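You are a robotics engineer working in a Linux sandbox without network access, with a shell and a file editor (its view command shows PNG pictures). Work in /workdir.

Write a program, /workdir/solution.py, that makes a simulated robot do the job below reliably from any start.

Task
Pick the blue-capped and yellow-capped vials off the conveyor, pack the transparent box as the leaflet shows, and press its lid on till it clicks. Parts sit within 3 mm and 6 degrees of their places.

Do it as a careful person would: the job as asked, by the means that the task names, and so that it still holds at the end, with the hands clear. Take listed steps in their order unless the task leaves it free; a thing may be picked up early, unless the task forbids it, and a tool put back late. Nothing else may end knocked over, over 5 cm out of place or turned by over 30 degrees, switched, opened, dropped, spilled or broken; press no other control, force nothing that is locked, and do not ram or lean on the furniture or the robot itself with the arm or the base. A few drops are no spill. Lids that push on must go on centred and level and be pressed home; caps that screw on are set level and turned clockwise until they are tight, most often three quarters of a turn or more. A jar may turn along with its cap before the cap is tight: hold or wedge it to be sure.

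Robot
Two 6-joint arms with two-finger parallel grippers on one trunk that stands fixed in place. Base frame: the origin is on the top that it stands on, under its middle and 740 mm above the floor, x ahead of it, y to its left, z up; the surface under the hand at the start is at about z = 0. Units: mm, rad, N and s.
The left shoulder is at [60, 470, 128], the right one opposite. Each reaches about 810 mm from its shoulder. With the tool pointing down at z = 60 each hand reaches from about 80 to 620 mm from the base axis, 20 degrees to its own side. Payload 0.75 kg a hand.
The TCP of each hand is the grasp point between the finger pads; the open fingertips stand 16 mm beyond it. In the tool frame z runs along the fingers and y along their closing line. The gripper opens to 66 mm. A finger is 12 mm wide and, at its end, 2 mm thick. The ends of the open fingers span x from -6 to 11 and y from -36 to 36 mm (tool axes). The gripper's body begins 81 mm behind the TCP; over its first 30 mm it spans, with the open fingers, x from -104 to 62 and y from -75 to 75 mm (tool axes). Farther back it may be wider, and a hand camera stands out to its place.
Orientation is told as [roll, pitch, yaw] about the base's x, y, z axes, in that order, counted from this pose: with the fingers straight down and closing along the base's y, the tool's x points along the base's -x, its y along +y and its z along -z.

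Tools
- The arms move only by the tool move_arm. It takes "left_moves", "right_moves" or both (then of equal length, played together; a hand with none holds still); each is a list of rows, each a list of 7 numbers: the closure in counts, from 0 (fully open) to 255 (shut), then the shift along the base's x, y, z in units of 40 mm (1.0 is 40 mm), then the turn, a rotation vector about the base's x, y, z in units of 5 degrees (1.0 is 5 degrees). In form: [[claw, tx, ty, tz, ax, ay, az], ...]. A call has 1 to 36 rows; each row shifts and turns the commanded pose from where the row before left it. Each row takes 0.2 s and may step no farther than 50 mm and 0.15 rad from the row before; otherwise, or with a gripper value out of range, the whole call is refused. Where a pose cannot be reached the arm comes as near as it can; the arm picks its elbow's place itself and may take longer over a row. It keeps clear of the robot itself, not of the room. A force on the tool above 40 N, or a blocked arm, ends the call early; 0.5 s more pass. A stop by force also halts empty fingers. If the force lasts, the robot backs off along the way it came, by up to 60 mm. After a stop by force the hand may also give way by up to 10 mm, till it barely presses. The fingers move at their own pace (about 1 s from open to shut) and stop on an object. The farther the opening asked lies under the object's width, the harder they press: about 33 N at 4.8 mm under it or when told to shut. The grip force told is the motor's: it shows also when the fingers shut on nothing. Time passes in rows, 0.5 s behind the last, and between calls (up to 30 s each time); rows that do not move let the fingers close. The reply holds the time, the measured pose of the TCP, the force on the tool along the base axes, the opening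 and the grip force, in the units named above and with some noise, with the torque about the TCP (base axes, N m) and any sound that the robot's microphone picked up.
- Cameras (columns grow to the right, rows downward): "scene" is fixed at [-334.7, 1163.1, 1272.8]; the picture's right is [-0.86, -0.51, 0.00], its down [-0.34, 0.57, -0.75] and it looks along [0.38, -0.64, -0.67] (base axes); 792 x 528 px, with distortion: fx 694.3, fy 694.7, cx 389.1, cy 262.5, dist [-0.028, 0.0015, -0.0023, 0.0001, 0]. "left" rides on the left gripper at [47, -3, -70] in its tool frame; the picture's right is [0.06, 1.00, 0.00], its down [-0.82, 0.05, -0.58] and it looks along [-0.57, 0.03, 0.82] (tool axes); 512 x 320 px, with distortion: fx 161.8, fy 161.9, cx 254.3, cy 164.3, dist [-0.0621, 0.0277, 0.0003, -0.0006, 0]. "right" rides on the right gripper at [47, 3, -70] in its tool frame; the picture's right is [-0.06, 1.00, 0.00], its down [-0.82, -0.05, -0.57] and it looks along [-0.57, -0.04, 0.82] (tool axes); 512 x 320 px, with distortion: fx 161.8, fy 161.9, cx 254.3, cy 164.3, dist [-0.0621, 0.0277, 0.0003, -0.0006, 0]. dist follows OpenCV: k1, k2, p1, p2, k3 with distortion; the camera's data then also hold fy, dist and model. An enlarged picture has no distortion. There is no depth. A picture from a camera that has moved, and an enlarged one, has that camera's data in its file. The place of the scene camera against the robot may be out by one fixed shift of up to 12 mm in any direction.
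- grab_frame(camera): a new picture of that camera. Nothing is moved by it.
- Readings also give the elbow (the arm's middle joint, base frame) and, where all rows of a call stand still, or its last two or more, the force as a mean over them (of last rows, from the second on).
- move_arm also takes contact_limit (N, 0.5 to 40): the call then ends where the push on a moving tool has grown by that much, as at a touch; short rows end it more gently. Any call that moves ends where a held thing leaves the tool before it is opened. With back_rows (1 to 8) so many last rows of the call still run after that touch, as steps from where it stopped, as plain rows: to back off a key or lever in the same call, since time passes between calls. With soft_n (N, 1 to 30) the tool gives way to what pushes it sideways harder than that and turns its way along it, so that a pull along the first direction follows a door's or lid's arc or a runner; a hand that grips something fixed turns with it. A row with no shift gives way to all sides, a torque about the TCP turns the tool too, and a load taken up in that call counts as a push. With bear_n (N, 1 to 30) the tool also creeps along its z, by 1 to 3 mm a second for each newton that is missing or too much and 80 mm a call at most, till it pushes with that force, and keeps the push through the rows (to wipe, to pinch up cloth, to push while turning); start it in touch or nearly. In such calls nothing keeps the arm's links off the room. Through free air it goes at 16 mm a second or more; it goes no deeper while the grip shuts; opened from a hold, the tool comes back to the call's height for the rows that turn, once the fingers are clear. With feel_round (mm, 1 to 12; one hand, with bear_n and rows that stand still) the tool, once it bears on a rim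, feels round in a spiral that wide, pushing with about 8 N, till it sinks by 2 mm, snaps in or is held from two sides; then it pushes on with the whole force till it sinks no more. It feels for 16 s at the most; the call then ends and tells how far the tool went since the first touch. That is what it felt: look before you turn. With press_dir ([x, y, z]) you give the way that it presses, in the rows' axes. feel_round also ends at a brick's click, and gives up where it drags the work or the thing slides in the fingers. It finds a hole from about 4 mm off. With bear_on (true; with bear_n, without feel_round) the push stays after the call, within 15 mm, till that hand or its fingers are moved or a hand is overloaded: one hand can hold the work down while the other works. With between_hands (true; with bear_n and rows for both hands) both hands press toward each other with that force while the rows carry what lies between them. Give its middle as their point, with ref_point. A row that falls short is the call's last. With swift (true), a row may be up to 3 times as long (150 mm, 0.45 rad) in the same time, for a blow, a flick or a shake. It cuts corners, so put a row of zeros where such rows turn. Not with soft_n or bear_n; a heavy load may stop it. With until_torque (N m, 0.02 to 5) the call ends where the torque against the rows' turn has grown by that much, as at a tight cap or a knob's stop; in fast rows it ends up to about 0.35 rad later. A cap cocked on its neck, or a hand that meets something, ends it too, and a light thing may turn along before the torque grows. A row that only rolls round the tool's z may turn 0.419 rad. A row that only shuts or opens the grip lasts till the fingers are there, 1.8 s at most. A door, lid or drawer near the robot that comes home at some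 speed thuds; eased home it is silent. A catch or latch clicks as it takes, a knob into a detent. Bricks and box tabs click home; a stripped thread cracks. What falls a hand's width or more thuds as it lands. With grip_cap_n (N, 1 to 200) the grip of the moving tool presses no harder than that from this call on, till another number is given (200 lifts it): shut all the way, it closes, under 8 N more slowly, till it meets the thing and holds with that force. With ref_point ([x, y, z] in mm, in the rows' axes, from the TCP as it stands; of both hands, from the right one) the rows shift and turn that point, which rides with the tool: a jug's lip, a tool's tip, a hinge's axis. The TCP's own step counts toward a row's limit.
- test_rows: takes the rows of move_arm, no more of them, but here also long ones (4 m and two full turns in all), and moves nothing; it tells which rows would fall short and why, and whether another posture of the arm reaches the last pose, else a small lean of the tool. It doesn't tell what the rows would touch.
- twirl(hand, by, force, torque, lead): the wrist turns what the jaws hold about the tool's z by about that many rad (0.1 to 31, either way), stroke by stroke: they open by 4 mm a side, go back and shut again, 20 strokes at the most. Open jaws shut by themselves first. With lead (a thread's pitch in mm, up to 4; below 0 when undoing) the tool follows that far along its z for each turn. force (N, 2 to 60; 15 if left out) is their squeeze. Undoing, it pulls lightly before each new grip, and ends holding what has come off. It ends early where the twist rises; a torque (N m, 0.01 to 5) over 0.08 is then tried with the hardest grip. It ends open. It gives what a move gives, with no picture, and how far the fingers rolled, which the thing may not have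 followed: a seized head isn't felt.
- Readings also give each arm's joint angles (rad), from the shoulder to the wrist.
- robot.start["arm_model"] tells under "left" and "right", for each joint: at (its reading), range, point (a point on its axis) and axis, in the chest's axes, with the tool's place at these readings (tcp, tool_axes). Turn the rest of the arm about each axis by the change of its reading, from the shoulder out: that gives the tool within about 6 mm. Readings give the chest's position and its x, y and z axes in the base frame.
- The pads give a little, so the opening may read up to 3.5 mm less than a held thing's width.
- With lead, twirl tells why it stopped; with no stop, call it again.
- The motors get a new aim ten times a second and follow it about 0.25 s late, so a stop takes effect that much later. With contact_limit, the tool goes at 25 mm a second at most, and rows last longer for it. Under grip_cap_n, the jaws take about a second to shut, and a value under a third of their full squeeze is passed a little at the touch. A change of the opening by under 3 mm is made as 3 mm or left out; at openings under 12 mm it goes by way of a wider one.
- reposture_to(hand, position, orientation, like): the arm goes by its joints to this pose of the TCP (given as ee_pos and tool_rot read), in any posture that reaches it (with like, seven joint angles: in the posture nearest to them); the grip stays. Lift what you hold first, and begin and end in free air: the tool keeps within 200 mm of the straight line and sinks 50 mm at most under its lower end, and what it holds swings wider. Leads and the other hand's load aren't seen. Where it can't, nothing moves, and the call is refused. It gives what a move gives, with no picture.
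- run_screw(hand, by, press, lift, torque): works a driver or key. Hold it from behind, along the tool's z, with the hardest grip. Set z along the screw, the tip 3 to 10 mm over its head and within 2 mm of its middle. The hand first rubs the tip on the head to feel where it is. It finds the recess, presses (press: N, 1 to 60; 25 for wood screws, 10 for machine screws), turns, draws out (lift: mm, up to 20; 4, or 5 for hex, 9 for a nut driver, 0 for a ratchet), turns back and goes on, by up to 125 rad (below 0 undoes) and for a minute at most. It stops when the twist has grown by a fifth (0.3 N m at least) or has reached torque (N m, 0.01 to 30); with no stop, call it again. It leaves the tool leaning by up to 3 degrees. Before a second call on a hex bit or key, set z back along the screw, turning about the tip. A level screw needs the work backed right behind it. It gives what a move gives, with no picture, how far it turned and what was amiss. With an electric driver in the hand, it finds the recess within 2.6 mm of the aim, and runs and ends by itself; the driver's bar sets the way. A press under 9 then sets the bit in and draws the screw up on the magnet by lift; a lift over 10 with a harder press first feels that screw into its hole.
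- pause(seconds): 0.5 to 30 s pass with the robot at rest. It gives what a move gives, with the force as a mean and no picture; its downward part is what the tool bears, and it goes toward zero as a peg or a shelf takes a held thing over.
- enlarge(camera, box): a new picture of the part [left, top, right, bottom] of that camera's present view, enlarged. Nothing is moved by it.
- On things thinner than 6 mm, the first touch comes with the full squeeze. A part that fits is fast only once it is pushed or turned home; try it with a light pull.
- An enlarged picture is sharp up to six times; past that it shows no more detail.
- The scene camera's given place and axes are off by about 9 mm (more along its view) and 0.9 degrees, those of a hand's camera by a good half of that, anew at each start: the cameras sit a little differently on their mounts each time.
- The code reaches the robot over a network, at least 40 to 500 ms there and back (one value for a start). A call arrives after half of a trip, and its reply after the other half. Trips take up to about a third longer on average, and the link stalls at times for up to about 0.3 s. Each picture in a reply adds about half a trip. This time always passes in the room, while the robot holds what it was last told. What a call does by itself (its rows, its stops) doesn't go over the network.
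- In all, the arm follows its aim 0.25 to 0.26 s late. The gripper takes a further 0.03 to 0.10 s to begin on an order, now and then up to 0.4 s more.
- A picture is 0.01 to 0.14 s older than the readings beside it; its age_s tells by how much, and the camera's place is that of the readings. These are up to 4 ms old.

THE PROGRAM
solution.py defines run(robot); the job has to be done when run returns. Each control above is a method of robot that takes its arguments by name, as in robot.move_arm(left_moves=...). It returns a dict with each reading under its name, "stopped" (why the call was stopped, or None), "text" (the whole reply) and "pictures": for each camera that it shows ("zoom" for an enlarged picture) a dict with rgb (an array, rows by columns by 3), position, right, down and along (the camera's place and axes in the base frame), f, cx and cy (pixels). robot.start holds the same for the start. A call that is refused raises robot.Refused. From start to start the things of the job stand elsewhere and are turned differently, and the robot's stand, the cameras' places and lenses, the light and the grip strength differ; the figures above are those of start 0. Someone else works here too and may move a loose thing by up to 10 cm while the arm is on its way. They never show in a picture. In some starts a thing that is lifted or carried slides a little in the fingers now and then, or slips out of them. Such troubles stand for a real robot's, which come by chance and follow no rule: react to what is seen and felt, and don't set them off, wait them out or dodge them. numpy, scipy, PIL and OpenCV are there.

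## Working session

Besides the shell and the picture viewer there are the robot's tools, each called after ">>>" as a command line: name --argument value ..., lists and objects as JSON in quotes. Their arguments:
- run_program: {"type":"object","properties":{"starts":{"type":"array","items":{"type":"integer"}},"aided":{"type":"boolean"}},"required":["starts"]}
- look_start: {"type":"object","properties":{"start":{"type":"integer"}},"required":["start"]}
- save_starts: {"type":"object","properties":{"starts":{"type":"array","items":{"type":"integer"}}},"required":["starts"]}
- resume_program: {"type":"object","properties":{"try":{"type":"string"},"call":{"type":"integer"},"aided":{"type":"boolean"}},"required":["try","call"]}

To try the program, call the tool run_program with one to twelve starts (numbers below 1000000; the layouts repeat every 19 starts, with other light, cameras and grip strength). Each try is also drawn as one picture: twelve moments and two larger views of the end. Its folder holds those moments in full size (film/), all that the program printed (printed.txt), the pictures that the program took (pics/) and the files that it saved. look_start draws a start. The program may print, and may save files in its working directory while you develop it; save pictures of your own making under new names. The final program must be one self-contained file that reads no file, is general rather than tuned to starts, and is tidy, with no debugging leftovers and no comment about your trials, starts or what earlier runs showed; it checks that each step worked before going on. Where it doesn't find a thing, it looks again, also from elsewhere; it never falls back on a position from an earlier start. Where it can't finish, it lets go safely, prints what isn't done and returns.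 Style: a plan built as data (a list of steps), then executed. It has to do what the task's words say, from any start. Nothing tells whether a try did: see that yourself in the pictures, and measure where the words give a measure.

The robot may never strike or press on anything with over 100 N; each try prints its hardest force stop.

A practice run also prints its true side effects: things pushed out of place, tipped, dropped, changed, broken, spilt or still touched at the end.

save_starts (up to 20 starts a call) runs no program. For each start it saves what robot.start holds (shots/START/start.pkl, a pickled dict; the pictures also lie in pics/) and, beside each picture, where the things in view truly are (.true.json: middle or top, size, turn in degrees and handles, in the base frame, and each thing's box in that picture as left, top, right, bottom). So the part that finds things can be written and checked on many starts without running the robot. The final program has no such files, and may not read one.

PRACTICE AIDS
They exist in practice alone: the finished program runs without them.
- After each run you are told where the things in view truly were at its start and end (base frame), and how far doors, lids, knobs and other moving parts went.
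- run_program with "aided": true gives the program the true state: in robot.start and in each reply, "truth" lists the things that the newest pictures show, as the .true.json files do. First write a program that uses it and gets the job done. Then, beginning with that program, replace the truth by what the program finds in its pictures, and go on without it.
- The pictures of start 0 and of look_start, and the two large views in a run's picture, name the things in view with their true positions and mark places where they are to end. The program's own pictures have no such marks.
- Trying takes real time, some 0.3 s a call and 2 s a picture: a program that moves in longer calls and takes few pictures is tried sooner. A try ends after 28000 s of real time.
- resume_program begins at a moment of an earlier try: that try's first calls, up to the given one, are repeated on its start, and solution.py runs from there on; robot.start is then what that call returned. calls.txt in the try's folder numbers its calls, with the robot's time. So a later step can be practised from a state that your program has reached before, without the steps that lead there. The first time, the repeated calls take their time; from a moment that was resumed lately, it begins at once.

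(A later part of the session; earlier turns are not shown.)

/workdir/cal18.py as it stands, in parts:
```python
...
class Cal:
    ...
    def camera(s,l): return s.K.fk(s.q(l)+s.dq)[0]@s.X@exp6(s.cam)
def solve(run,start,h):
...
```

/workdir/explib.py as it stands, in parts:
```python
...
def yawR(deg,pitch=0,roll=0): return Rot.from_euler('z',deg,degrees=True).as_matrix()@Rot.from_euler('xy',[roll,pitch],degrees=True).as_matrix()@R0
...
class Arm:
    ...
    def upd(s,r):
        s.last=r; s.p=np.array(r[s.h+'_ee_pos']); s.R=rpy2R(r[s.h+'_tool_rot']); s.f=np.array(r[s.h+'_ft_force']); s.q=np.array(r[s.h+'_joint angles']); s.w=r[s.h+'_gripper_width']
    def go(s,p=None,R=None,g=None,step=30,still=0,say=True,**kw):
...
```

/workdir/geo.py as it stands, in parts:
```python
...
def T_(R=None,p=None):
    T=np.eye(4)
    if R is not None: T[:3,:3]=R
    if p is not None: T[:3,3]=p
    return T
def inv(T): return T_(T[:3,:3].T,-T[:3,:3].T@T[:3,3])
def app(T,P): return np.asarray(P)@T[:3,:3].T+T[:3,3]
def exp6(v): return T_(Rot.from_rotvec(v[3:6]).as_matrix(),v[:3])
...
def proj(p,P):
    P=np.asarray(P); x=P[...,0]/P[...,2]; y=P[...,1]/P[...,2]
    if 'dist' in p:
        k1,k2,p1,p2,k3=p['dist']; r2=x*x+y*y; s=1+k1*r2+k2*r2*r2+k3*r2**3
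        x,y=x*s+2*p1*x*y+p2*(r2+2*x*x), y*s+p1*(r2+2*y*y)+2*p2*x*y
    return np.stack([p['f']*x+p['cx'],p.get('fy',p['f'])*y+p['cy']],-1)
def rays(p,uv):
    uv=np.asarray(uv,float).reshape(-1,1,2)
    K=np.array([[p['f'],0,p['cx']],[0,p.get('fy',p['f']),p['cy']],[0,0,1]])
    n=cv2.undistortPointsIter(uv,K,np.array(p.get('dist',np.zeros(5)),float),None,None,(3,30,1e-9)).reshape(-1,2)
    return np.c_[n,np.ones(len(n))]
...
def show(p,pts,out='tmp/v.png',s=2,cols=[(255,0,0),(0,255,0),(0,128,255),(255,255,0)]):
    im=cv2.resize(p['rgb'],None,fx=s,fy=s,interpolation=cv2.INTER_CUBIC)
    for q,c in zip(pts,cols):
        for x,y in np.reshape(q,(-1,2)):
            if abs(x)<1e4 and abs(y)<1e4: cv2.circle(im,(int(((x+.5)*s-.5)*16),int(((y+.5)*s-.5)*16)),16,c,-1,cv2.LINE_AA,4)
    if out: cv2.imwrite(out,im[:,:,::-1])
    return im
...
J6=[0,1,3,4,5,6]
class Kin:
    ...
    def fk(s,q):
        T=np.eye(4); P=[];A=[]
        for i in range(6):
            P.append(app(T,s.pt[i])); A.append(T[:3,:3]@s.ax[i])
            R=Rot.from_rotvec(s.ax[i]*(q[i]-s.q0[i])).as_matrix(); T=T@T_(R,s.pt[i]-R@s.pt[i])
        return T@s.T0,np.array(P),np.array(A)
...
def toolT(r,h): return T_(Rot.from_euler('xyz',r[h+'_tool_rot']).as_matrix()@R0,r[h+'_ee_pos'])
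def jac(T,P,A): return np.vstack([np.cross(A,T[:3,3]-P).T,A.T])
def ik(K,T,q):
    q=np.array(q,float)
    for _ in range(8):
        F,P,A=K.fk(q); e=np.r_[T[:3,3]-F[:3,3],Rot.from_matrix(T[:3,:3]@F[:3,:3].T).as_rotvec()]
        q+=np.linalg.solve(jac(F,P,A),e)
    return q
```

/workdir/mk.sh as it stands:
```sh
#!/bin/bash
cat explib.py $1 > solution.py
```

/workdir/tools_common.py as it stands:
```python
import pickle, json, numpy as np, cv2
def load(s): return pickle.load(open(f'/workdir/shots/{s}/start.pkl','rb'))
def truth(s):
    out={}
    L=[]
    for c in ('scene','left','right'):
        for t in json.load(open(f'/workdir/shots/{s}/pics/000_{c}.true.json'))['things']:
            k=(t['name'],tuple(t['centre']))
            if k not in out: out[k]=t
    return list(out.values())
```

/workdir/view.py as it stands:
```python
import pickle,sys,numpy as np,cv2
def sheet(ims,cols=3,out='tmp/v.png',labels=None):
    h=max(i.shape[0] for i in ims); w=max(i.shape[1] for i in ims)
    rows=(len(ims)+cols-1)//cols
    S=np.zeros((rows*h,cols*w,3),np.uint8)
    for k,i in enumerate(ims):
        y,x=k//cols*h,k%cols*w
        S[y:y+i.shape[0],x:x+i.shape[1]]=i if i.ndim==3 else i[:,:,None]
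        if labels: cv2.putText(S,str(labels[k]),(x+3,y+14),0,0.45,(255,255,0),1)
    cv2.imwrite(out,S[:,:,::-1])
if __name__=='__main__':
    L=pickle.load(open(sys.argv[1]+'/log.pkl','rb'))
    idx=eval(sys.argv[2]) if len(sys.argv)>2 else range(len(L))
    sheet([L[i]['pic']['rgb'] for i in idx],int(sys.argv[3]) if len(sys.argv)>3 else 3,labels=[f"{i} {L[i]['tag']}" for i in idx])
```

View /workdir/tmp/v.png

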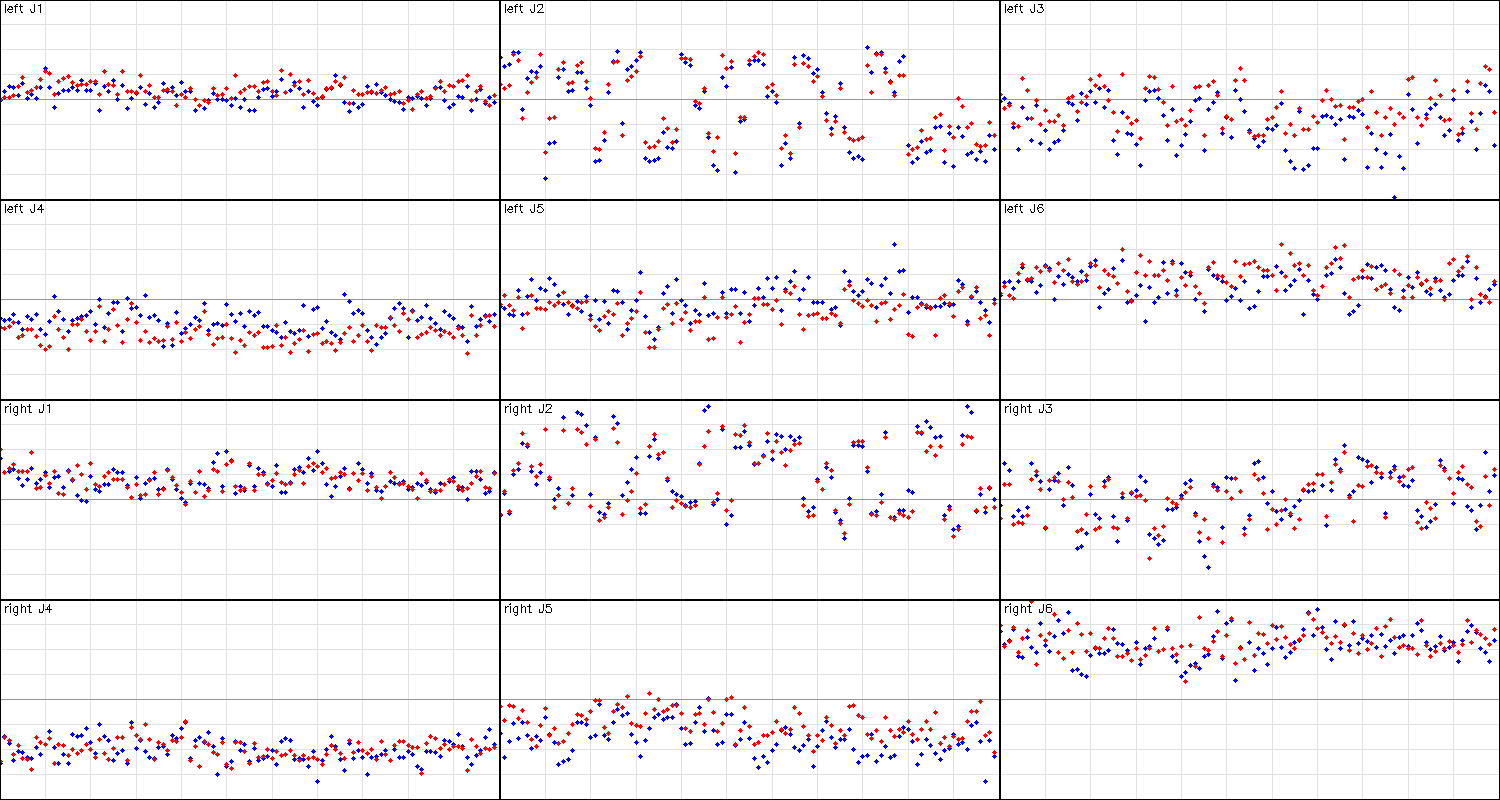

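```bash
cd /workdir; cat > g9.py <<'E'
from geo import *
from tools_common import load
np.set_printoptions(linewidth=200,suppress=True,precision=2)
D=pickle.load(open('tmp/play.pkl','rb'))
B=np.array([.15,.85,.45,.15,.2,.15]); rows=[]
for (s,h),(Q,C,st) in D.items():
    K=Kin(load(s),h); G=C-Q; mid=G.mean(0)
    for i in range(2,len(Q)):
        pred=np.clip(C[i]-Q[i-1]-mid,-B,B); r=np.radians(G[i]-mid-pred)
        T,P,A=K.fk(np.radians(Q[i])); J=jac(T,P,A); e=J@r
        T1=K.fk(np.radians(C[i]))[0]; T0=K.fk(np.radians(C[i-1]))[0]
        d=T1[:3,3]-T0[:3,3]; w=np.degrees(np.linalg.norm(Rot.from_matrix(T1[:3,:3]@T0[:3,:3].T).as_rotvec()))
        rad=T[:3,3]-K.pt[0]; rad[2]=0; rad/=np.linalg.norm(rad); M=np.array([rad,np.cross([0,0,1],rad),[0,0,1]])
        rows.append([np.linalg.norm(d),w,st[i],*(M@e[:3]),*np.degrees(M@e[3:]),*(M@d)])
rows=np.array(rows)
for a in (1,2,4,8,16,30):
    for stp in (2,30):
        m=(abs(rows[:,0]-a)<.3)&(rows[:,2]==stp); print(a,stp,m.sum(),np.sqrt((rows[m,3:9]**2).mean(0)))
for lo,hi in((0,.01),(.01,.8),(.8,5)):
    m=(rows[:,1]>=lo)&(rows[:,1]<hi); print('rot',lo,m.sum(),np.sqrt((rows[m,3:9]**2).mean(0)))
E
python3 g9.py; cat runs/008_start18/printed.txt | head -60; cat e4.py
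```

```text
1 2 40 [0.66 0.56 0.87 0.15 0.18 0.15]
1 30 30 [0.68 0.48 0.72 0.13 0.16 0.13]
2 2 36 [0.7  0.67 0.68 0.11 0.16 0.1 ]
2 30 30 [0.61 0.61 0.81 0.12 0.2  0.14]
4 2 34 [0.73 0.62 0.76 0.1  0.21 0.13]
4 30 40 [0.78 0.66 0.97 0.11 0.18 0.12]
8 2 48 [0.77 0.67 1.05 0.15 0.21 0.13]
8 30 36 [0.86 0.74 1.31 0.12 0.16 0.11]
16 2 30 [0.59 0.92 1.27 0.18 0.17 0.15]
16 30 34 [0.84 0.88 1.34 0.14 0.19 0.19]
30 2 28 [0.73 0.92 1.25 0.11 0.2  0.14]
30 30 46 [1.19 0.96 1.18 0.1  0.21 0.15]
rot 0 150 [0.76 0.74 1.11 0.1  0.17 0.13]
rot 0.01 130 [0.71 0.78 0.88 0.13 0.18 0.14]
rot 0.8 152 [0.89 0.71 1.1  0.15 0.21 0.14]
def run(robot):
    out=[]
    for h,s in (('left',1),):
        A=Arm(robot,h); B=Arm(robot,'right' if s==1 else 'left')
        if s==1: B.go([250,-400,250],yawR(0),say=False)
        def log(r,tag): out.append(dict(h=h,tag=tag,cp=A.cp.copy(),cR=A.cR.copy(),read={k:v for k,v in r.items() if k not in('pictures','truth')}))
        def go(p=None,R=None,tag='',**k):
            r=A.go(p,R,say=False,**k); log(r,tag)
        for still,step in ((0,30),(4,30),(0,0.5)):
            go([275,s*60,230],yawR(-45*s,-10),'far')
            go(A.cp+[0,0,-30],tag='down30')
            for k in range(14):
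                go(A.cp+[0,0,-3],tag=f'd3s{still}',still=still,step=step)
                if k%5==4: r=robot.pause(seconds=1); log(r,'pause')
        go([275,s*60,230],yawR(-45*s,-10),'far')
        go(A.cp+[0,0,-30],tag='down30')
        for k in range(8): go(A.cp+[0,0,-3],tag='contact',contact_limit=20)
        for k in range(12): go(A.cp+[0,0,-0.7],tag='d.7')
    pickle.dump(out,open('fr.pkl','wb'))
```

```bash
cd /workdir; ls runs/007* runs/008*; cat > g9.py <<'E'
from geo import *
from tools_common import load
np.set_printoptions(linewidth=200,suppress=True,precision=2)
import glob
f=glob.glob('runs/008*/fr.pkl')[0]; s=int(f.split('start')[1].split('/')[0])
L=pickle.load(open(f,'rb')); K=Kin(load(s),'left')
for l in L:
    T=toolT(l['read'],'left'); q=ik(K,T,np.array(l['read']['left_joint angles'])[J6]); c=ik(K,T_(l['cR'],l['cp']),q)
    print(l['tag'].ljust(8),T[:3,3]-l['cp'],np.degrees(Rot.from_matrix(T[:3,:3]@l['cR'].T).as_rotvec()),'q',np.degrees(q),'gap',np.degrees(c-q))
E
python3 g9.py
```

```text
runs/007_start18:
calls.txt
film
film.png
fr.pkl
pics
printed.txt
solution.py

runs/008_start18:
calls.txt
film
film.png
fr.pkl
pics
printed.txt
solution.py
far      [-0.7  5.   1.5] [-0.1   0.78  0.49] q [63.18 13.32 72.43 -2.44 85.08 18.69] gap [ 0.52  0.78 -0.78 -0.74 -0.27 -0.01]
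down30   [-0.6  1.8  4.8] [-0.5   0.38  0.03] q [63.41 13.36 77.55 -2.62 79.38 18.71] gap [ 0.29  0.6   0.05 -0.61 -0.36  0.3 ]
d3s0     [-0.2  1.4  4.8] [-0.46  0.34 -0.13] q [63.4  13.49 77.94 -2.65 78.87 18.56] gap [ 0.3   0.49  0.21 -0.59 -0.41  0.48]
d3s0     [-0.4  1.8  3.7] [-0.46  0.34 -0.13] q [63.4  13.42 78.81 -2.66 78.06 18.6 ] gap [ 0.3   0.58 -0.13 -0.59 -0.16  0.48]
d3s0     [-0.7  1.7  4.9] [-0.54  0.26 -0.13] q [63.46 13.36 79.27 -2.71 77.57 18.69] gap [ 0.24  0.68 -0.06 -0.54 -0.23  0.43]
d3s0     [-0.2  1.   5.6] [-0.62  0.34 -0.16] q [63.39 13.52 79.47 -2.59 77.16 18.61] gap [ 0.31  0.55  0.26 -0.67 -0.38  0.54]
d3s0     [-0.5  1.3  5.5] [-0.7   0.26 -0.04] q [63.43 13.41 80.24 -2.66 76.41 18.81] gap [ 0.27  0.71  0.   -0.61 -0.18  0.37]
pause    [-0.9  1.9  3.4] [-0.46  0.34  0.04] q [63.47 13.47 80.53 -2.72 76.32 18.93] gap [ 0.24  0.65 -0.29 -0.55 -0.09  0.25]
d3s0     [-0.6  1.8  4.4] [-0.5   0.38 -0.09] q [63.4  13.53 80.83 -2.64 75.93 18.75] gap [ 0.3   0.64 -0.08 -0.64 -0.26  0.46]
d3s0     [-0.6  1.4  5.2] [-0.66  0.38 -0.11] q [63.39 13.53 81.25 -2.56 75.35 18.74] gap [ 0.31  0.68 -0.01 -0.72 -0.23  0.5 ]
d3s0     [-0.9  1.4  5. ] [-0.74  0.3  -0.05] q [63.45 13.49 81.94 -2.63 74.61 18.9 ] gap [ 0.25  0.78 -0.2  -0.66 -0.03  0.38]
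d3s0     [-1.2  1.8  4.3] [-0.54  0.26 -0.13] q [63.51 13.58 82.52 -2.76 74.11 18.91] gap [ 0.19  0.77 -0.3  -0.54 -0.08  0.39]
d3s0     [-1.2  1.6  5.6] [-0.7   0.26 -0.1 ] q [63.49 13.55 82.89 -2.7  73.62 18.95] gap [ 0.21  0.86 -0.2  -0.61 -0.13  0.39]
pause    [-0.9  1.6  5.2] [-0.7   0.26 -0.1 ] q [63.46 13.59 82.92 -2.69 73.55 18.91] gap [ 0.24  0.82 -0.22 -0.62 -0.07  0.43]
d3s0     [-1.2  2.1  4.7] [-0.62  0.34 -0.1 ] q [63.45 13.63 83.52 -2.66 73.02 18.92] gap [ 0.25  0.86 -0.36 -0.66 -0.07  0.45]
d3s0     [-0.9  1.8  5.9] [-0.74  0.22 -0.1 ] q [63.46 13.65 83.86 -2.73 72.5  18.97] gap [ 0.25  0.92 -0.24 -0.6  -0.09  0.44]
d3s0     [-0.9  1.5  5.6] [-0.7   0.26 -0.1 ] q [63.46 13.82 84.24 -2.72 72.   19.  ] gap [ 0.24  0.84 -0.17 -0.62 -0.14  0.44]
d3s0     [-0.9  1.2  5.8] [-0.7   0.26 -0.04] q [63.49 13.95 84.59 -2.74 71.52 19.1 ] gap [ 0.22  0.8  -0.07 -0.61 -0.2   0.37]
far      [-0.7  1.6 -3.8] [0.11 0.59 0.02] q [63.47 13.94 72.56 -2.68 84.42 18.53] gap [ 0.23  0.16 -0.91 -0.5   0.4   0.15]
down30   [-0.3  0.2  2.2] [-0.14  0.42 -0.05] q [63.52 13.93 77.2  -2.75 79.51 18.75] gap [ 0.18  0.03  0.4  -0.48 -0.48  0.27]
d3s4     [-0.6  0.2  1.3] [-0.14  0.42 -0.05] q [63.56 13.92 77.95 -2.76 78.76 18.82] gap [ 0.14  0.06  0.19 -0.48 -0.3   0.23]
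d3s4     [-0.5  0.2  1.1] [-0.14  0.42 -0.05] q [63.55 13.95 78.52 -2.77 78.17 18.84] gap [ 0.16  0.05  0.16 -0.48 -0.27  0.24]
d3s4     [-0.2  0.9  0.6] [-0.06  0.5  -0.05] q [63.45 13.96 79.16 -2.72 77.62 18.77] gap [ 0.25  0.07  0.05 -0.53 -0.28  0.35]
d3s4     [-0.4  1.2  0.3] [-0.06  0.5  -0.05] q [63.46 13.93 79.84 -2.73 76.97 18.8 ] gap [ 0.24  0.14 -0.11 -0.53 -0.19  0.34]
d3s4     [-0.7  1.2 -0.2] [-0.05  0.5  -0.16] q [63.49 13.95 80.48 -2.72 76.31 18.75] gap [ 0.22  0.16 -0.24 -0.55 -0.08  0.43]
pause    [-0.8  1.4 -0.6] [-0.01  0.54 -0.16] q [63.48 13.95 80.55 -2.7  76.29 18.74] gap [ 0.23  0.16 -0.31 -0.57 -0.06  0.44]
d3s4     [-0.5  1.3  1. ] [-0.14  0.42 -0.05] q [63.48 13.91 80.89 -2.78 75.83 18.89] gap [ 0.22  0.25 -0.15 -0.49 -0.15  0.32]
d3s4     [-0.5  1.2  1.8] [-0.14  0.42 -0.05] q [63.49 13.97 81.24 -2.79 75.43 18.91] gap [ 0.22  0.25  0.01 -0.5  -0.31  0.33]
d3s4     [-0.8  1.4  0.9] [-0.22  0.5  -0.07] q [63.46 13.96 82.   -2.68 74.64 18.89] gap [ 0.24  0.32 -0.27 -0.61 -0.06  0.38]
d3s4     [-1.   1.8  0.6] [-0.14  0.42 -0.05] q [63.51 13.96 82.62 -2.81 74.05 19.01] gap [ 0.19  0.38 -0.41 -0.49 -0.02  0.3 ]
d3s4     [-1.1  1.9  0.6] [-0.22  0.5  -0.07] q [63.47 13.98 83.17 -2.7  73.44 18.96] gap [ 0.24  0.43 -0.48 -0.61  0.04  0.38]
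pause    [-1.2  2.   0.2] [-0.14  0.42 -0.05] q [63.52 13.99 83.24 -2.82 73.41 19.05] gap [ 0.18  0.42 -0.54 -0.49  0.07  0.29]
d3s4     [-1.   1.7  1.8] [-0.3   0.42 -0.07] q [63.48 14.   83.51 -2.75 72.99 19.  ] gap [ 0.22  0.49 -0.35 -0.58 -0.04  0.37]
d3s4     [-1.3  2.   2. ] [-0.3   0.42 -0.07] q [63.5  14.   84.05 -2.76 72.45 19.05] gap [ 0.2   0.57 -0.43 -0.57 -0.04  0.36]
d3s4     [-1.1  1.5  3.1] [-0.42  0.3  -0.07] q [63.53 14.05 84.36 -2.83 71.92 19.12] gap [ 0.17  0.61 -0.29 -0.51 -0.06  0.32]
d3s4     [-0.9  1.4  3.9] [-0.58  0.3  -0.09] q [63.48 14.05 84.8  -2.75 71.34 19.06] gap [ 0.22  0.69 -0.28 -0.6  -0.01  0.41]
far      [-0.5  1.  -7.5] [0.19 0.67 0.14] q [63.48 14.12 73.   -2.67 83.91 18.67] gap [ 0.22 -0.01 -1.35 -0.52  0.9   0.01]
down30   [-0.7  0.5 -1. ] [ 0.15  0.55 -0.03] q [63.56 14.07 77.58 -2.78 79.3  18.82] gap [ 0.14 -0.11  0.02 -0.46 -0.27  0.2 ]
d3s0     [-0.6  0.8 -1.6] [ 0.15  0.55 -0.14] q [63.52 14.04 78.3  -2.76 78.6  18.69] gap [ 0.18 -0.07 -0.16 -0.48 -0.13  0.35]
d3s0     [-0.5  0.4 -1.1] [ 0.07  0.46 -0.14] q [63.55 14.07 78.75 -2.81 78.01 18.75] gap [ 0.15 -0.07 -0.07 -0.44 -0.11  0.32]
d3s0     [-0.6  0.7 -0.8] [ 0.07  0.46 -0.14] q [63.55 14.04 79.31 -2.81 77.48 18.78] gap [ 0.16 -0.   -0.1  -0.44 -0.14  0.34]
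d3s0     [-0.5  0.7 -0.5] [ 0.02  0.42 -0.14] q [63.54 14.05 79.83 -2.84 76.91 18.8 ] gap [ 0.16  0.03 -0.1  -0.43 -0.12  0.34]
d3s0     [-0.6  0.7 -0.8] [-0.05  0.5  -0.16] q [63.5  14.06 80.44 -2.72 76.24 18.77] gap [ 0.2   0.05 -0.2  -0.54 -0.01  0.41]
pause    [-0.7  0.8 -1.2] [ 0.07  0.46 -0.14] q [63.55 14.1  80.45 -2.83 76.28 18.84] gap [ 0.15  0.01 -0.21 -0.44 -0.05  0.33]
d3s0     [-0.4  0.7  0.8] [-0.05  0.5  -0.16] q [63.48 14.1  80.65 -2.72 75.99 18.76] gap [ 0.22  0.06  0.1  -0.55 -0.31  0.45]
d3s0     [-0.7  1.1 -0.3] [-0.05  0.5  -0.16] q [63.49 14.08 81.47 -2.74 75.19 18.81] gap [ 0.21  0.14 -0.23 -0.55 -0.07  0.43]
d3s0     [-0.5  1.1  0.8] [-0.14  0.42 -0.16] q [63.48 14.06 81.87 -2.78 74.7  18.83] gap [ 0.22  0.22 -0.14 -0.52 -0.12  0.45]
d3s0     [-0.7  1.2  0.7] [-0.14  0.42 -0.16] q [63.5  14.09 82.42 -2.79 74.12 18.88] gap [ 0.2   0.25 -0.21 -0.51 -0.09  0.43]
d3s0     [-0.7  1.5  1.4] [-0.14  0.42 -0.05] q [63.49 14.09 82.86 -2.81 73.69 19.01] gap [ 0.21  0.32 -0.17 -0.5  -0.2   0.33]
pause    [-0.8  1.7  0.9] [-0.05  0.5  -0.16] q [63.47 14.13 82.89 -2.75 73.72 18.86] gap [ 0.24  0.28 -0.2  -0.56 -0.23  0.48]
d3s0     [-0.7  1.5  1.8] [-0.3   0.42 -0.18] q [63.45 14.06 83.42 -2.72 73.   18.85] gap [ 0.25  0.43 -0.26 -0.6  -0.06  0.52]
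d3s0     [-1.   1.4  2.7] [-0.38  0.34 -0.07] q [63.52 14.04 83.87 -2.8  72.48 19.07] gap [ 0.19  0.53 -0.25 -0.53 -0.08  0.34]
d3s0     [-1.1  1.6  2.8] [-0.38  0.34 -0.07] q [63.52 14.08 84.38 -2.81 71.93 19.1 ] gap [ 0.19  0.58 -0.3  -0.54 -0.07  0.34]
d3s0     [-0.6  0.6  4.4] [-0.62  0.26 -0.09] q [63.5  14.17 84.54 -2.77 71.42 19.08] gap [ 0.2   0.58 -0.02 -0.58 -0.1   0.39]
far      [-0.5  1.1 -5.6] [ 0.39  0.63 -0.01] q [63.52 14.23 72.46 -2.77 84.5  18.54] gap [ 0.18 -0.13 -0.81 -0.42  0.32  0.15]
down30   [ 0.2 -0.2  0.9] [ 0.11  0.5  -0.26] q [63.49 14.22 77.   -2.74 79.66 18.49] gap [ 0.22 -0.26  0.6  -0.49 -0.63  0.52]
contact  [ 0.2 -0.2 -0.1] [ 0.11  0.5  -0.26] q [63.49 14.25 77.73 -2.75 78.9  18.53] gap [ 0.22 -0.27  0.41 -0.49 -0.44  0.52]
contact  [ 0.2 -0.1  0. ] [ 0.03  0.42 -0.26] q [63.5  14.18 78.4  -2.8  78.2  18.57] gap [ 0.21 -0.17  0.28 -0.45 -0.3   0.5 ]
contact  [ 0.   0.7 -1.1] [ 0.15  0.55 -0.25] q [63.45 14.17 79.17 -2.74 77.59 18.55] gap [ 0.25 -0.13  0.04 -0.51 -0.25  0.56]
contact  [0.  0.4 0.6] [ 0.11  0.5  -0.26] q [63.47 14.2  79.38 -2.76 77.3  18.59] gap [ 0.23 -0.13  0.35 -0.5  -0.51  0.55]
contact  [-0.1  1.  -0.4] [ 0.15  0.55 -0.25] q [63.44 14.18 80.17 -2.75 76.58 18.6 ] gap [ 0.26 -0.06  0.07 -0.52 -0.35  0.58]
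contact  [-0.3  0.9  0.5] [ 0.11  0.5  -0.26] q [63.48 14.17 80.59 -2.78 76.12 18.66] gap [ 0.22 -0.01  0.16 -0.5  -0.44  0.55]
contact  [0.  0.7 1.1] [ 0.03  0.42 -0.26] q [63.47 14.2  81.02 -2.82 75.55 18.68] gap [ 0.23  0.01  0.23 -0.46 -0.42  0.56]
contact  [-0.3  0.9  0.8] [-0.05  0.5  -0.16] q [63.46 14.18 81.68 -2.73 74.88 18.79] gap [ 0.25  0.09  0.06 -0.56 -0.3   0.49]
d.7      [-0.3  1.4  0.1] [-0.05  0.5  -0.16] q [63.43 14.13 82.03 -2.73 74.58 18.77] gap [ 0.28  0.17 -0.19 -0.56 -0.13  0.51]
d.7      [-0.4  1.3 -0.7] [-0.05  0.5  -0.16] q [63.44 14.17 82.26 -2.74 74.31 18.8 ] gap [ 0.26  0.14 -0.3  -0.56  0.01  0.49]
d.7      [-0.4  1.4 -0.2] [ 0.07  0.46 -0.14] q [63.48 14.21 82.23 -2.84 74.39 18.87] gap [ 0.22  0.11 -0.15 -0.46 -0.2   0.43]
d.7      [-0.5  1.9 -0.5] [ 0.07  0.46 -0.14] q [63.46 14.14 82.52 -2.84 74.17 18.86] gap [ 0.24  0.2  -0.34 -0.46 -0.1   0.45]
d.7      [-0.4  1.7 -0. ] [-0.01  0.54 -0.16] q [63.41 14.16 82.53 -2.72 74.1  18.78] gap [ 0.29  0.19 -0.23 -0.59 -0.16  0.54]
d.7      [-0.4  1.7  0.6] [ 0.07  0.46 -0.14] q [63.46 14.19 82.51 -2.84 74.13 18.86] gap [ 0.24  0.18 -0.1  -0.47 -0.32  0.46]
d.7      [-0.3  1.5  0.7] [-0.1   0.46 -0.05] q [63.44 14.16 82.69 -2.78 73.85 18.94] gap [ 0.27  0.23 -0.17 -0.53 -0.16  0.39]
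d.7      [-0.3  1.4  1.1] [-0.14  0.42 -0.05] q [63.45 14.14 82.77 -2.81 73.73 18.96] gap [ 0.25  0.26 -0.14 -0.5  -0.17  0.37]
d.7      [-0.5  0.9  1.2] [-0.22  0.34 -0.05] q [63.52 14.16 82.88 -2.86 73.5  19.05] gap [ 0.18  0.26 -0.14 -0.45 -0.07  0.29]
d.7      [-0.5  1.4  0.5] [-0.14  0.42 -0.05] q [63.47 14.18 83.11 -2.81 73.36 19.01] gap [ 0.23  0.26 -0.26 -0.5  -0.05  0.35]
d.7      [-0.6  1.5  1. ] [-0.14  0.42 -0.05] q [63.48 14.15 83.18 -2.82 73.31 19.01] gap [ 0.22  0.3  -0.22 -0.5  -0.13  0.34]
d.7      [-0.4  1.1  1.3] [-0.3   0.42 -0.07] q [63.45 14.16 83.27 -2.74 73.07 18.96] gap [ 0.26  0.32 -0.2  -0.58 -0.02  0.41]
```

```bash
cd /workdir; cat > e8.py <<'E'
def run(robot):
    out=[]
    A=Arm(robot,'left'); B=Arm(robot,'right'); B.go([250,-400,280],yawR(0),say=False)
    def raw(rows,tag,**k):
        r=robot.move_arm(left_moves=[[0,*(np.array(x[:3])/40),*(np.array(x[3:])/5)] for x in rows],**k)
        for x in rows: A.cp=A.cp+x[:3]; A.cR=Rot.from_rotvec(np.radians(x[3:])).as_matrix()@A.cR
        A.upd(r); out.append(dict(tag=tag,cp=A.cp.copy(),cR=A.cR.copy(),p=A.p,R=A.R,q=A.q))
    Z=[0.]*6
    tan=np.array([0.88,0.47,0]); e=1e-3
    for tag,rows,k in (('z',[[0,0,-1.5,0,0,0],Z],{}),('z+eps',[[e,e,-1.5,e,e,e],Z],{}),
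                       ('tan',[[*tan,0,0,0],Z],{}),('tan nostill',[[*tan,0,0,0]],{}),('tan5',[[*tan/5,0,0,0]]*5+[Z]*2,{}),('tan cl',[[*tan,0,0,0],Z],dict(contact_limit=30)),
                       ('y',[[0,1,0,0,0,0],Z],{}),('still',[Z,Z],{}),('eps',[[e,e,e,e,e,e],Z],{}),('yaw',[[0,0,0,0,0,.3],Z],{})):
        A.go([235,60,250],yawR(-45,-10),say=False); A.go([250,68,200],say=False)
        for i in range(25): raw(rows,tag,**k)
    pickle.dump(out,open('log.pkl','wb'))
E
./mk.sh e8.py
```

```text
(no output)
```

>>> run_program --starts '[0]'

```text
start 0: the program ran to its end; ended at 289 s after 271 calls; force stops 0; side effects: none; picture: runs/012_start0/film.png
truly, at the start (base frame, mm): vial insert middle [243.0, 385.0, 19.0], turned 99.0 degrees; blue-capped sample vial middle [439.0, 426.0, 74.0], turned -99.0 degrees; blue-capped sample vial middle [428.0, 365.0, 74.0], turned -101.0 degrees; yellow-capped solvent vial middle [426.0, 315.0, 74.0], turned -135.0 degrees; blue-capped sample vial middle [432.0, 252.0, 74.0], turned -117.0 degrees; blue-capped sample vial middle [435.0, 195.0, 74.0], turned -50.0 degrees; yellow-capped solvent vial middle [429.0, 133.0, 74.0], turned -91.0 degrees; blue-capped sample vial middle [426.0, 74.0, 74.0], turned -84.0 degrees; blue-capped sample vial middle [434.0, -46.0, 74.0], turned -117.0 degrees; yellow-capped solvent vial middle [434.0, -107.0, 74.0], turned -138.0 degrees; blue-capped sample vial middle [437.0, -333.0, 74.0], turned 63.0 degrees; blue-capped sample vial middle [427.0, -225.0, 74.0], turned -108.0 degrees; yellow-capped solvent vial middle [428.0, -287.0, 74.0], turned -125.0 degrees; desiccant canister middle [125.0, -103.0, 16.0], turned 106.0 degrees; transparent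 lid middle [229.0, -258.0, 16.0], turned -143.0 degrees; red-capped sample vial middle [434.0, 16.0, 74.0], turned -134.0 degrees
truly, at the end (base frame, mm): vial insert middle [243.0, 385.0, 19.0], turned 99.0 degrees; blue-capped sample vial middle [439.0, 426.0, 74.0], turned -99.0 degrees; blue-capped sample vial middle [428.0, 365.0, 74.0], turned -101.0 degrees; yellow-capped solvent vial middle [426.0, 315.0, 74.0], turned -135.0 degrees; blue-capped sample vial middle [432.0, 252.0, 74.0], turned -117.0 degrees; blue-capped sample vial middle [435.0, 195.0, 74.0], turned -50.0 degrees; yellow-capped solvent vial middle [429.0, 133.0, 74.0], turned -91.0 degrees; blue-capped sample vial middle [426.0, 74.0, 74.0], turned -84.0 degrees; blue-capped sample vial middle [434.0, -46.0, 74.0], turned -117.0 degrees; yellow-capped solvent vial middle [434.0, -107.0, 74.0], turned -138.0 degrees; blue-capped sample vial middle [437.0, -333.0, 74.0], turned 63.0 degrees; blue-capped sample vial middle [427.0, -225.0, 74.0], turned -108.0 degrees; yellow-capped solvent vial middle [428.0, -287.0, 74.0], turned -125.0 degrees; desiccant canister middle [125.0, -103.0, 16.0], turned 106.0 degrees; transparent lid middle [229.0, -258.0, 16.0], turned -143.0 degrees; large transparent box middle [275.0, 75.0, 31.0], turned -90.0 degrees
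```

```bash
cd /workdir; cat > g9.py <<'E'
from geo import *
from tools_common import load
np.set_printoptions(linewidth=220,suppress=True,precision=2)
L=pickle.load(open('runs/012_start0/log.pkl','rb'))
tags=list(dict.fromkeys(l['tag'] for l in L)); M=np.array([[.47,-.88,0],[.88,.47,0],[0,0,1]])
for t in tags:
    E=np.array([np.r_[M@(l['p']-l['cp']),M@np.degrees(Rot.from_matrix(l['R']@l['cR'].T).as_rotvec())] for l in L if l['tag']==t])
    print(t.ljust(12),'sd of diffs/√2 (rad,tan,z,rot)',np.diff(E[3:],axis=0).std(0)/1.414)
    print('   tan',E[:,1]); print('   rad',E[:,0])
E
python3 g9.py
```

```text
z            sd of diffs/√2 (rad,tan,z,rot) [0.28 0.11 0.51 0.03 0.07 0.03]
   tan [-0.85 -0.59 -0.4  -0.52 -0.16 -0.22 -0.6  -0.65 -0.63 -0.67 -0.71 -0.43 -0.43 -0.42 -0.52 -0.59 -0.54 -0.69 -0.6  -0.64 -0.8  -0.75 -0.54 -0.53 -0.59]
   rad [ 0.11  0.47 -0.1  -0.5  -0.76 -0.23 -1.   -0.69  0.12 -0.02 -0.15 -0.68 -0.68 -0.9  -0.73 -1.22 -1.31 -0.82 -1.   -1.13 -1.67 -1.98 -1.53 -1.76 -1.44]
z+eps        sd of diffs/√2 (rad,tan,z,rot) [0.31 0.12 0.53 0.03 0.08 0.02]
   tan [-0.65 -0.69 -0.74 -0.76 -0.77 -0.95 -1.01 -0.98 -0.75 -0.96 -1.01 -1.06 -0.93 -0.79 -0.59 -0.87 -0.91 -0.79 -0.92 -0.98 -0.93 -0.78 -0.79 -1.3  -1.34]
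   rad [-0.69 -1.04 -0.73 -0.06  0.16  0.29  0.6  -0.51 -0.73 -1.18 -1.09 -1.01 -1.05 -1.31 -2.11 -1.58 -1.71 -1.53 -1.49 -0.95 -1.27 -1.97 -1.53 -1.01 -1.14]
tan          sd of diffs/√2 (rad,tan,z,rot) [0.08 0.4  0.15 0.02 0.04 0.02]
   tan [-2.23 -2.82 -2.2  -1.73 -1.38 -1.84 -1.13 -1.42 -1.03 -1.44 -0.83 -1.29 -0.9  -0.34 -1.28 -0.37 -0.87 -0.26 -0.13  0.12 -0.2   0.72 -0.23 -0.47 -0.52]
   rad [-0.66 -0.78 -1.05 -0.83 -0.8  -0.96 -1.18 -1.03 -1.08 -1.11 -1.16 -1.1  -1.15 -1.11 -1.19 -0.96 -1.04 -1.09 -1.28 -1.29 -1.27 -1.04 -1.13 -1.29 -1.35]
tan nostill  sd of diffs/√2 (rad,tan,z,rot) [0.1  0.39 0.25 0.02 0.03 0.03]
   tan [-0.24 -0.96 -0.6   0.02 -0.93 -0.36 -0.55  0.25 -0.17 -0.17  0.04  0.21  0.51  0.   -0.27 -0.29  0.41  0.13  1.01  1.8   0.89  0.39  0.24  0.05  0.88]
   rad [ 0.06 -0.24 -0.65 -1.14 -1.23 -1.19 -1.21 -1.61 -1.64 -2.01 -2.16 -1.99 -2.09 -2.17 -2.24 -2.17 -2.17 -2.24 -2.14 -2.09 -2.05 -2.12 -2.01 -2.03 -2.07]
tan5         sd of diffs/√2 (rad,tan,z,rot) [0.12 0.45 0.15 0.01 0.02 0.03]
   tan [0.56 1.46 0.46 0.17 0.88 1.27 1.21 2.4  1.5  1.84 1.29 0.83 2.16 1.79 3.19 2.78 3.78 3.28 3.   2.95 3.02 2.78 2.99 3.28 3.45]
   rad [-1.43 -2.01 -2.   -1.85 -1.85 -2.13 -1.97 -2.04 -2.22 -1.96 -1.95 -1.89 -2.   -2.12 -1.74 -1.77 -1.5  -1.57 -1.64 -1.71 -1.59 -1.3  -1.45 -1.32 -1.38]
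tan cl       sd of diffs/√2 (rad,tan,z,rot) [0.13 0.3  0.31 0.01 0.04 0.02]
   tan [2.95 3.81 4.6  4.23 3.66 3.87 4.52 4.2  3.61 4.18 3.63 3.43 3.25 3.94 3.57 4.33 4.09 4.43 4.42 4.63 4.22 4.11 4.46 4.36 4.25]
   rad [ 0.87  0.16 -0.02 -0.14 -0.7  -0.85 -0.76 -0.97 -1.09 -1.05 -1.04 -0.84 -1.08 -0.86 -0.97 -1.28 -1.22 -1.18 -1.11 -1.26 -1.29 -1.26 -1.23 -1.43 -1.18]
y            sd of diffs/√2 (rad,tan,z,rot) [0.32 0.17 0.58 0.02 0.08 0.01]
   tan [4.04 4.07 4.61 4.58 4.72 4.66 4.86 4.72 4.81 5.22 4.84 4.93 5.18 5.09 4.99 4.99 4.61 4.79 4.35 3.93 4.01 3.97 3.98 3.62 3.85]
   rad [0.91 1.49 1.11 0.75 0.48 1.02 0.22 0.48 0.53 0.18 0.89 0.94 0.05 0.   0.4  0.4  1.11 0.98 0.97 1.76 2.03 1.89 1.22 1.48 1.26]
still        sd of diffs/√2 (rad,tan,z,rot) [0.03 0.05 0.08 0.01 0.02 0.02]
   tan [6.78 6.83 6.87 6.87 6.92 6.92 6.92 6.92 6.97 6.97 7.06 7.1  7.28 7.28 7.28 7.28 7.28 7.28 7.06 7.15 7.15 7.15 7.15 7.15 7.15]
   rad [-1.47 -1.56 -1.64 -1.64 -1.73 -1.73 -1.73 -1.73 -1.82 -1.82 -1.77 -1.86 -1.99 -1.99 -1.99 -1.99 -1.99 -1.99 -2.   -1.95 -1.95 -1.95 -1.95 -1.95 -1.95]
eps          sd of diffs/√2 (rad,tan,z,rot) [0.03 0.02 0.05 0.01 0.02 0.01]
   tan [4.35 4.31 4.35 4.44 4.48 4.53 4.53 4.44 4.48 4.48 4.48 4.53 4.53 4.52 4.52 4.52 4.52 4.52 4.52 4.52 4.51 4.51 4.56 4.56 4.56]
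   rad [-0.73 -0.87 -0.95 -0.91 -0.99 -1.08 -1.08 -1.13 -1.21 -1.21 -1.21 -1.3  -1.3  -1.3  -1.3  -1.3  -1.3  -1.3  -1.3  -1.3  -1.3  -1.3  -1.38 -1.38 -1.38]
yaw          sd of diffs/√2 (rad,tan,z,rot) [0.04 0.23 0.06 0.04 0.04 0.14]
   tan [4.92 5.11 5.06 5.2  5.47 5.52 5.65 5.79 5.92 5.92 5.75 5.3  5.21 5.43 4.81 4.01 4.01 4.23 4.41 4.64 5.13 5.44 5.39 4.86 5.17]
   rad [-0.54 -0.67 -0.8  -0.84 -0.92 -1.01 -1.05 -1.09 -1.14 -1.14 -1.23 -1.24 -1.29 -1.28 -1.39 -1.36 -1.36 -1.36 -1.49 -1.48 -1.56 -1.51 -1.42 -1.48 -1.42]
```

```bash
cd /workdir; cat g6.py | head -30; python3 - <<'E'
import pickle,cv2,numpy as np
from view import sheet
L=pickle.load(open('runs/010_start18/log.pkl','rb'))
ims=[cv2.resize(L[i]['pic']['rgb'],None,fx=1.5,fy=1.5,interpolation=cv2.INTER_CUBIC) for i in (50,51,52)]
from tools_common import load
ims.append(cv2.resize(load(18)['pictures']['scene']['rgb'],(720,480)))
sheet(ims,2)
E
```

```text
from cal18 import *
from view import sheet
C=pickle.load(open('tmp/cal.pkl','rb'))
A=pickle.load(open('runs/004_start18/log.pkl','rb')); B=pickle.load(open('runs/005_start18/log.pkl','rb'))
def elev(l,origin,ex,ez,W=40,H=60,z0=-5,s=12):
    # resample picture on a plane
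    Cw=C[18,l['cam']].camera(l); a,b=np.meshgrid(np.arange(-W/2,W/2,1/s),np.arange(H+z0,z0,-1/s))
    P=np.array(origin)+a[...,None]*ex+b[...,None]*np.array(ez); u=proj(l['pic'],app(inv(Cw),P)).astype(np.float32)
    im=cv2.remap(l['pic']['rgb'],u[...,0],u[...,1],cv2.INTER_CUBIC)
    for z in range(int(np.ceil(z0/5)*5),H+z0,5):
        y=int((H+z0-z)*s); cv2.line(im,(0,y),(25,y),(255,0,0)); cv2.putText(im,str(z),(26,y+4),0,0.4,(255,0,0))
    for x in range(-W//2,W//2,5):
        X=int((x+W/2)*s); cv2.line(im,(X,0),(X,15),(255,0,0)); cv2.putText(im,str(x),(X-6,28),0,0.4,(255,0,0))
    return im
if __name__=='__main__':
  ims=[]
  for l,o in ((B[10],[434,-207,50]),(B[8],[297,-186,0])):
    Cw=C[18,l['cam']].camera(l); d=np.array(o)-Cw[:3,3]; print(Cw[:3,3],d); d[2]=0; d/=np.linalg.norm(d); ex=np.array([d[1],-d[0],0])
    ims.append(elev(l,o,ex,[0,0,1]))
  ims.append(elev(A[14],[429,33-30,98],np.array([1,0,0]),[0,1,0]))
  sheet(ims,3)
```

View /workdir/tmp/v.png

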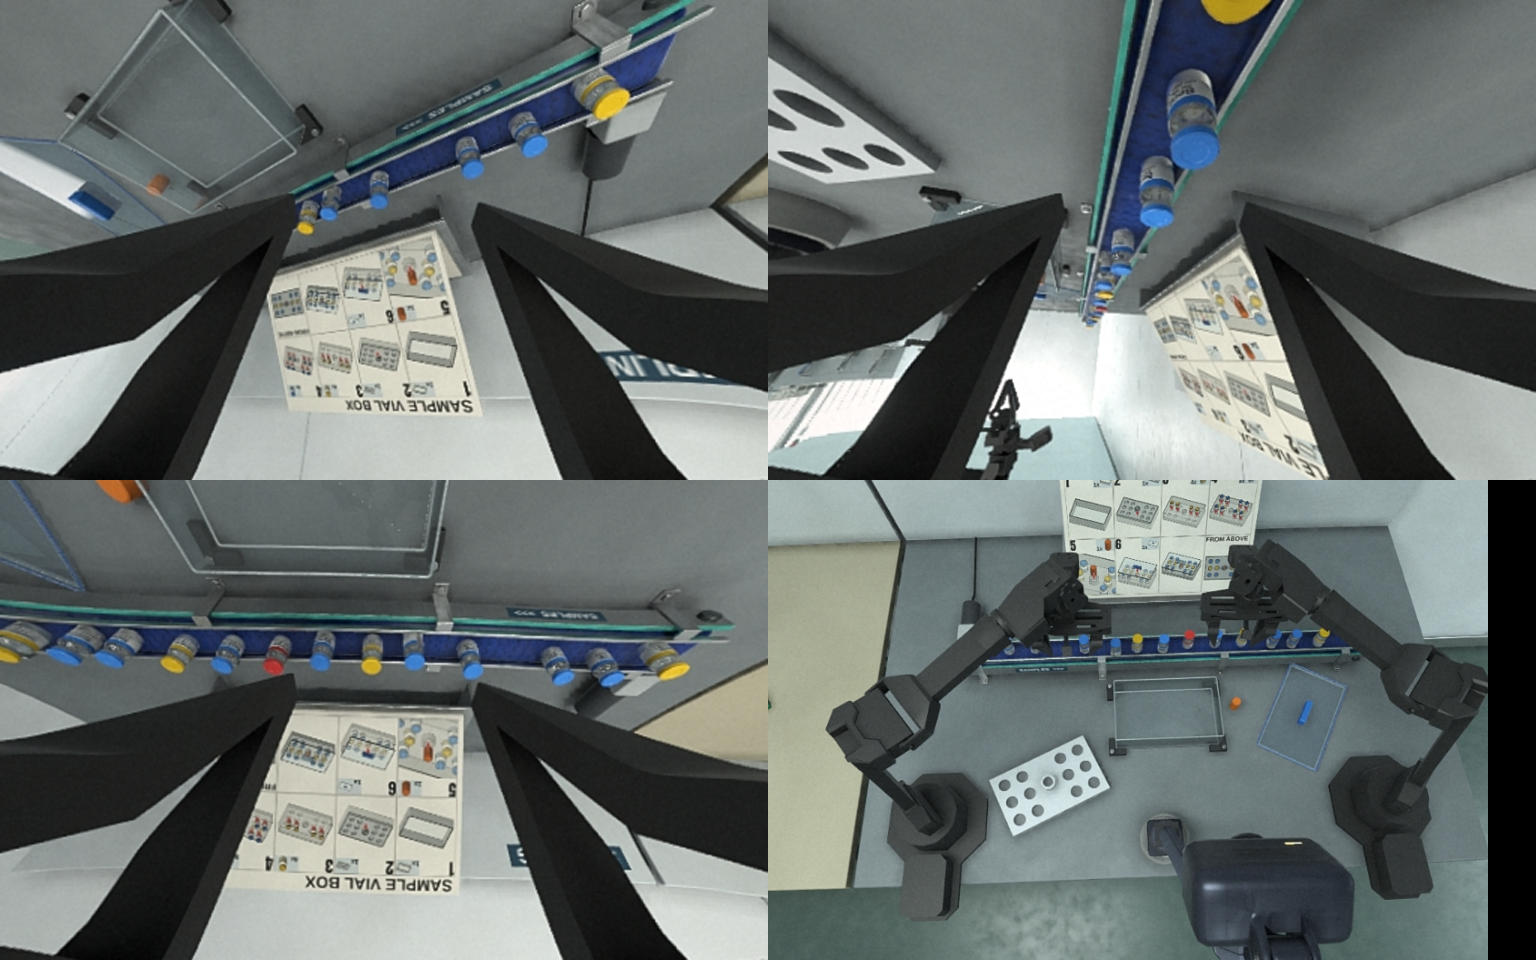

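```bash
cd /workdir; cat > g9.py <<'E'
from cal18 import *
C=pickle.load(open('tmp/cal.pkl','rb')); L=pickle.load(open('runs/010_start18/log.pkl','rb'))
def tri(obs):
    A=0;b=0
    for i,uv in obs:
        l=L[i]; Cw=C[18,'left'].camera(l); d=Cw[:3,:3]@rays(l['pic'],np.array(uv)/1.5)[0]; d/=np.linalg.norm(d); M=np.eye(3)-np.outer(d,d); A=A+M; b=b+M@Cw[:3,3]
    return np.linalg.solve(A,b)
print('top left',tri([(50,(482,415)),(52,(461,413))]))
print('bottom left',tri([(50,(437,231)),(52,(463,234)),(51,(472,234))]))
print('base',tri([(50,(440,197)),(51,(468,192))]))
print('6/5 divider mid',tri([(50,(392,325)),(52,(397,317))]))
def plane(i,uv,n,c):
    l=L[i]; Cw=C[18,'left'].camera(l); d=Cw[:3,:3]@rays(l['pic'],np.array(uv)/1.5)[0]; return Cw[:3,3]+d*(c-Cw[:3,3]@n)/(d@n)
print('base front z0',plane(52,(400,209),np.array([0,0,1]),0),plane(50,(440,197),np.array([0,0,1]),0))
a=tri([(50,(482,415)),(52,(461,413))]); print('top right',plane(50,(289,411),np.array([0,0,1]),a[2]))
# fingertips predicted vs seen
from view import sheet
ims=[]
for i,h in ((0,'left'),(1,'right')):
    c=C[18,h]; X=c.X@exp6(c.cam); P=np.array([[x,y,z] for x in(-6,6) for y in(-33,33,-35,35) for z in (16,)])
    ims.append(show(L[i]['pic'],[proj(L[i]['pic'],app(inv(X),P))],None,s=2))
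sheet(ims,1)
E
python3 g9.py; cat e6.py | head -30
```

```text
top left [701.66 184.58 323.71]
bottom left [570.27 185.89  57.18]
base [559.49 201.16   3.47]
6/5 divider mid [619.49  74.34 192.46]
base front z0 [575.97  78.58   0.  ] [563.43 200.42   0.  ]
top right [586.02 -99.32 323.71]
def camT(p):
    return np.array([p['right'],p['down'],p['along']]),np.array(p['position'])
def run(robot):
    L=Arm(robot,'left'); R=Arm(robot,'right')
    for A in (L,R): A.pic('tips',[166,105,346,217])
    R.go([250,-90,250],yawR(0),g=160,still=5)
    L.go([250,60,230],yawR(-90,-50),still=5)
    for y in (0,90):
        R.go(R=yawR(y),still=5); L.wait(0.5)
        L.pic('fing',[166,170,346,282]); L.pic('fing')
    R.go([250,-350,250],yawR(0))
    L.go([200,200,200],yawR(0)); L.go([130,235,130],yawR(0),still=3)
    W=lambda v:(L.cp+np.cross(np.radians(v),[0,0,-200]),Rot.from_rotvec(np.radians(v)).as_matrix()@L.cR)
    for v in ([.4,0,0],[0,.4,0]):
        for s in [1]*4+[-1]*8+[1]*4:
            L.go(*W(np.array(v)*s),still=1,say=False); L.pic('bl',[96,0,416,200])
    for s in [1]*3+[-1]*6+[1]*3:
        L.go(R=Rot.from_euler('z',s*.5,degrees=True).as_matrix()@L.cR,still=1,say=False); L.pic('bl',[96,0,416,200])
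    L.go([300,230,260],yawR(-30,-20),still=4); L.pic('leaf')
    L.go([420,330,150],yawR(-75,-30),still=4); L.pic('leaf')
    L.go([300,50,260],yawR(0,-20),still=4); L.pic('leaf')
    save()
```

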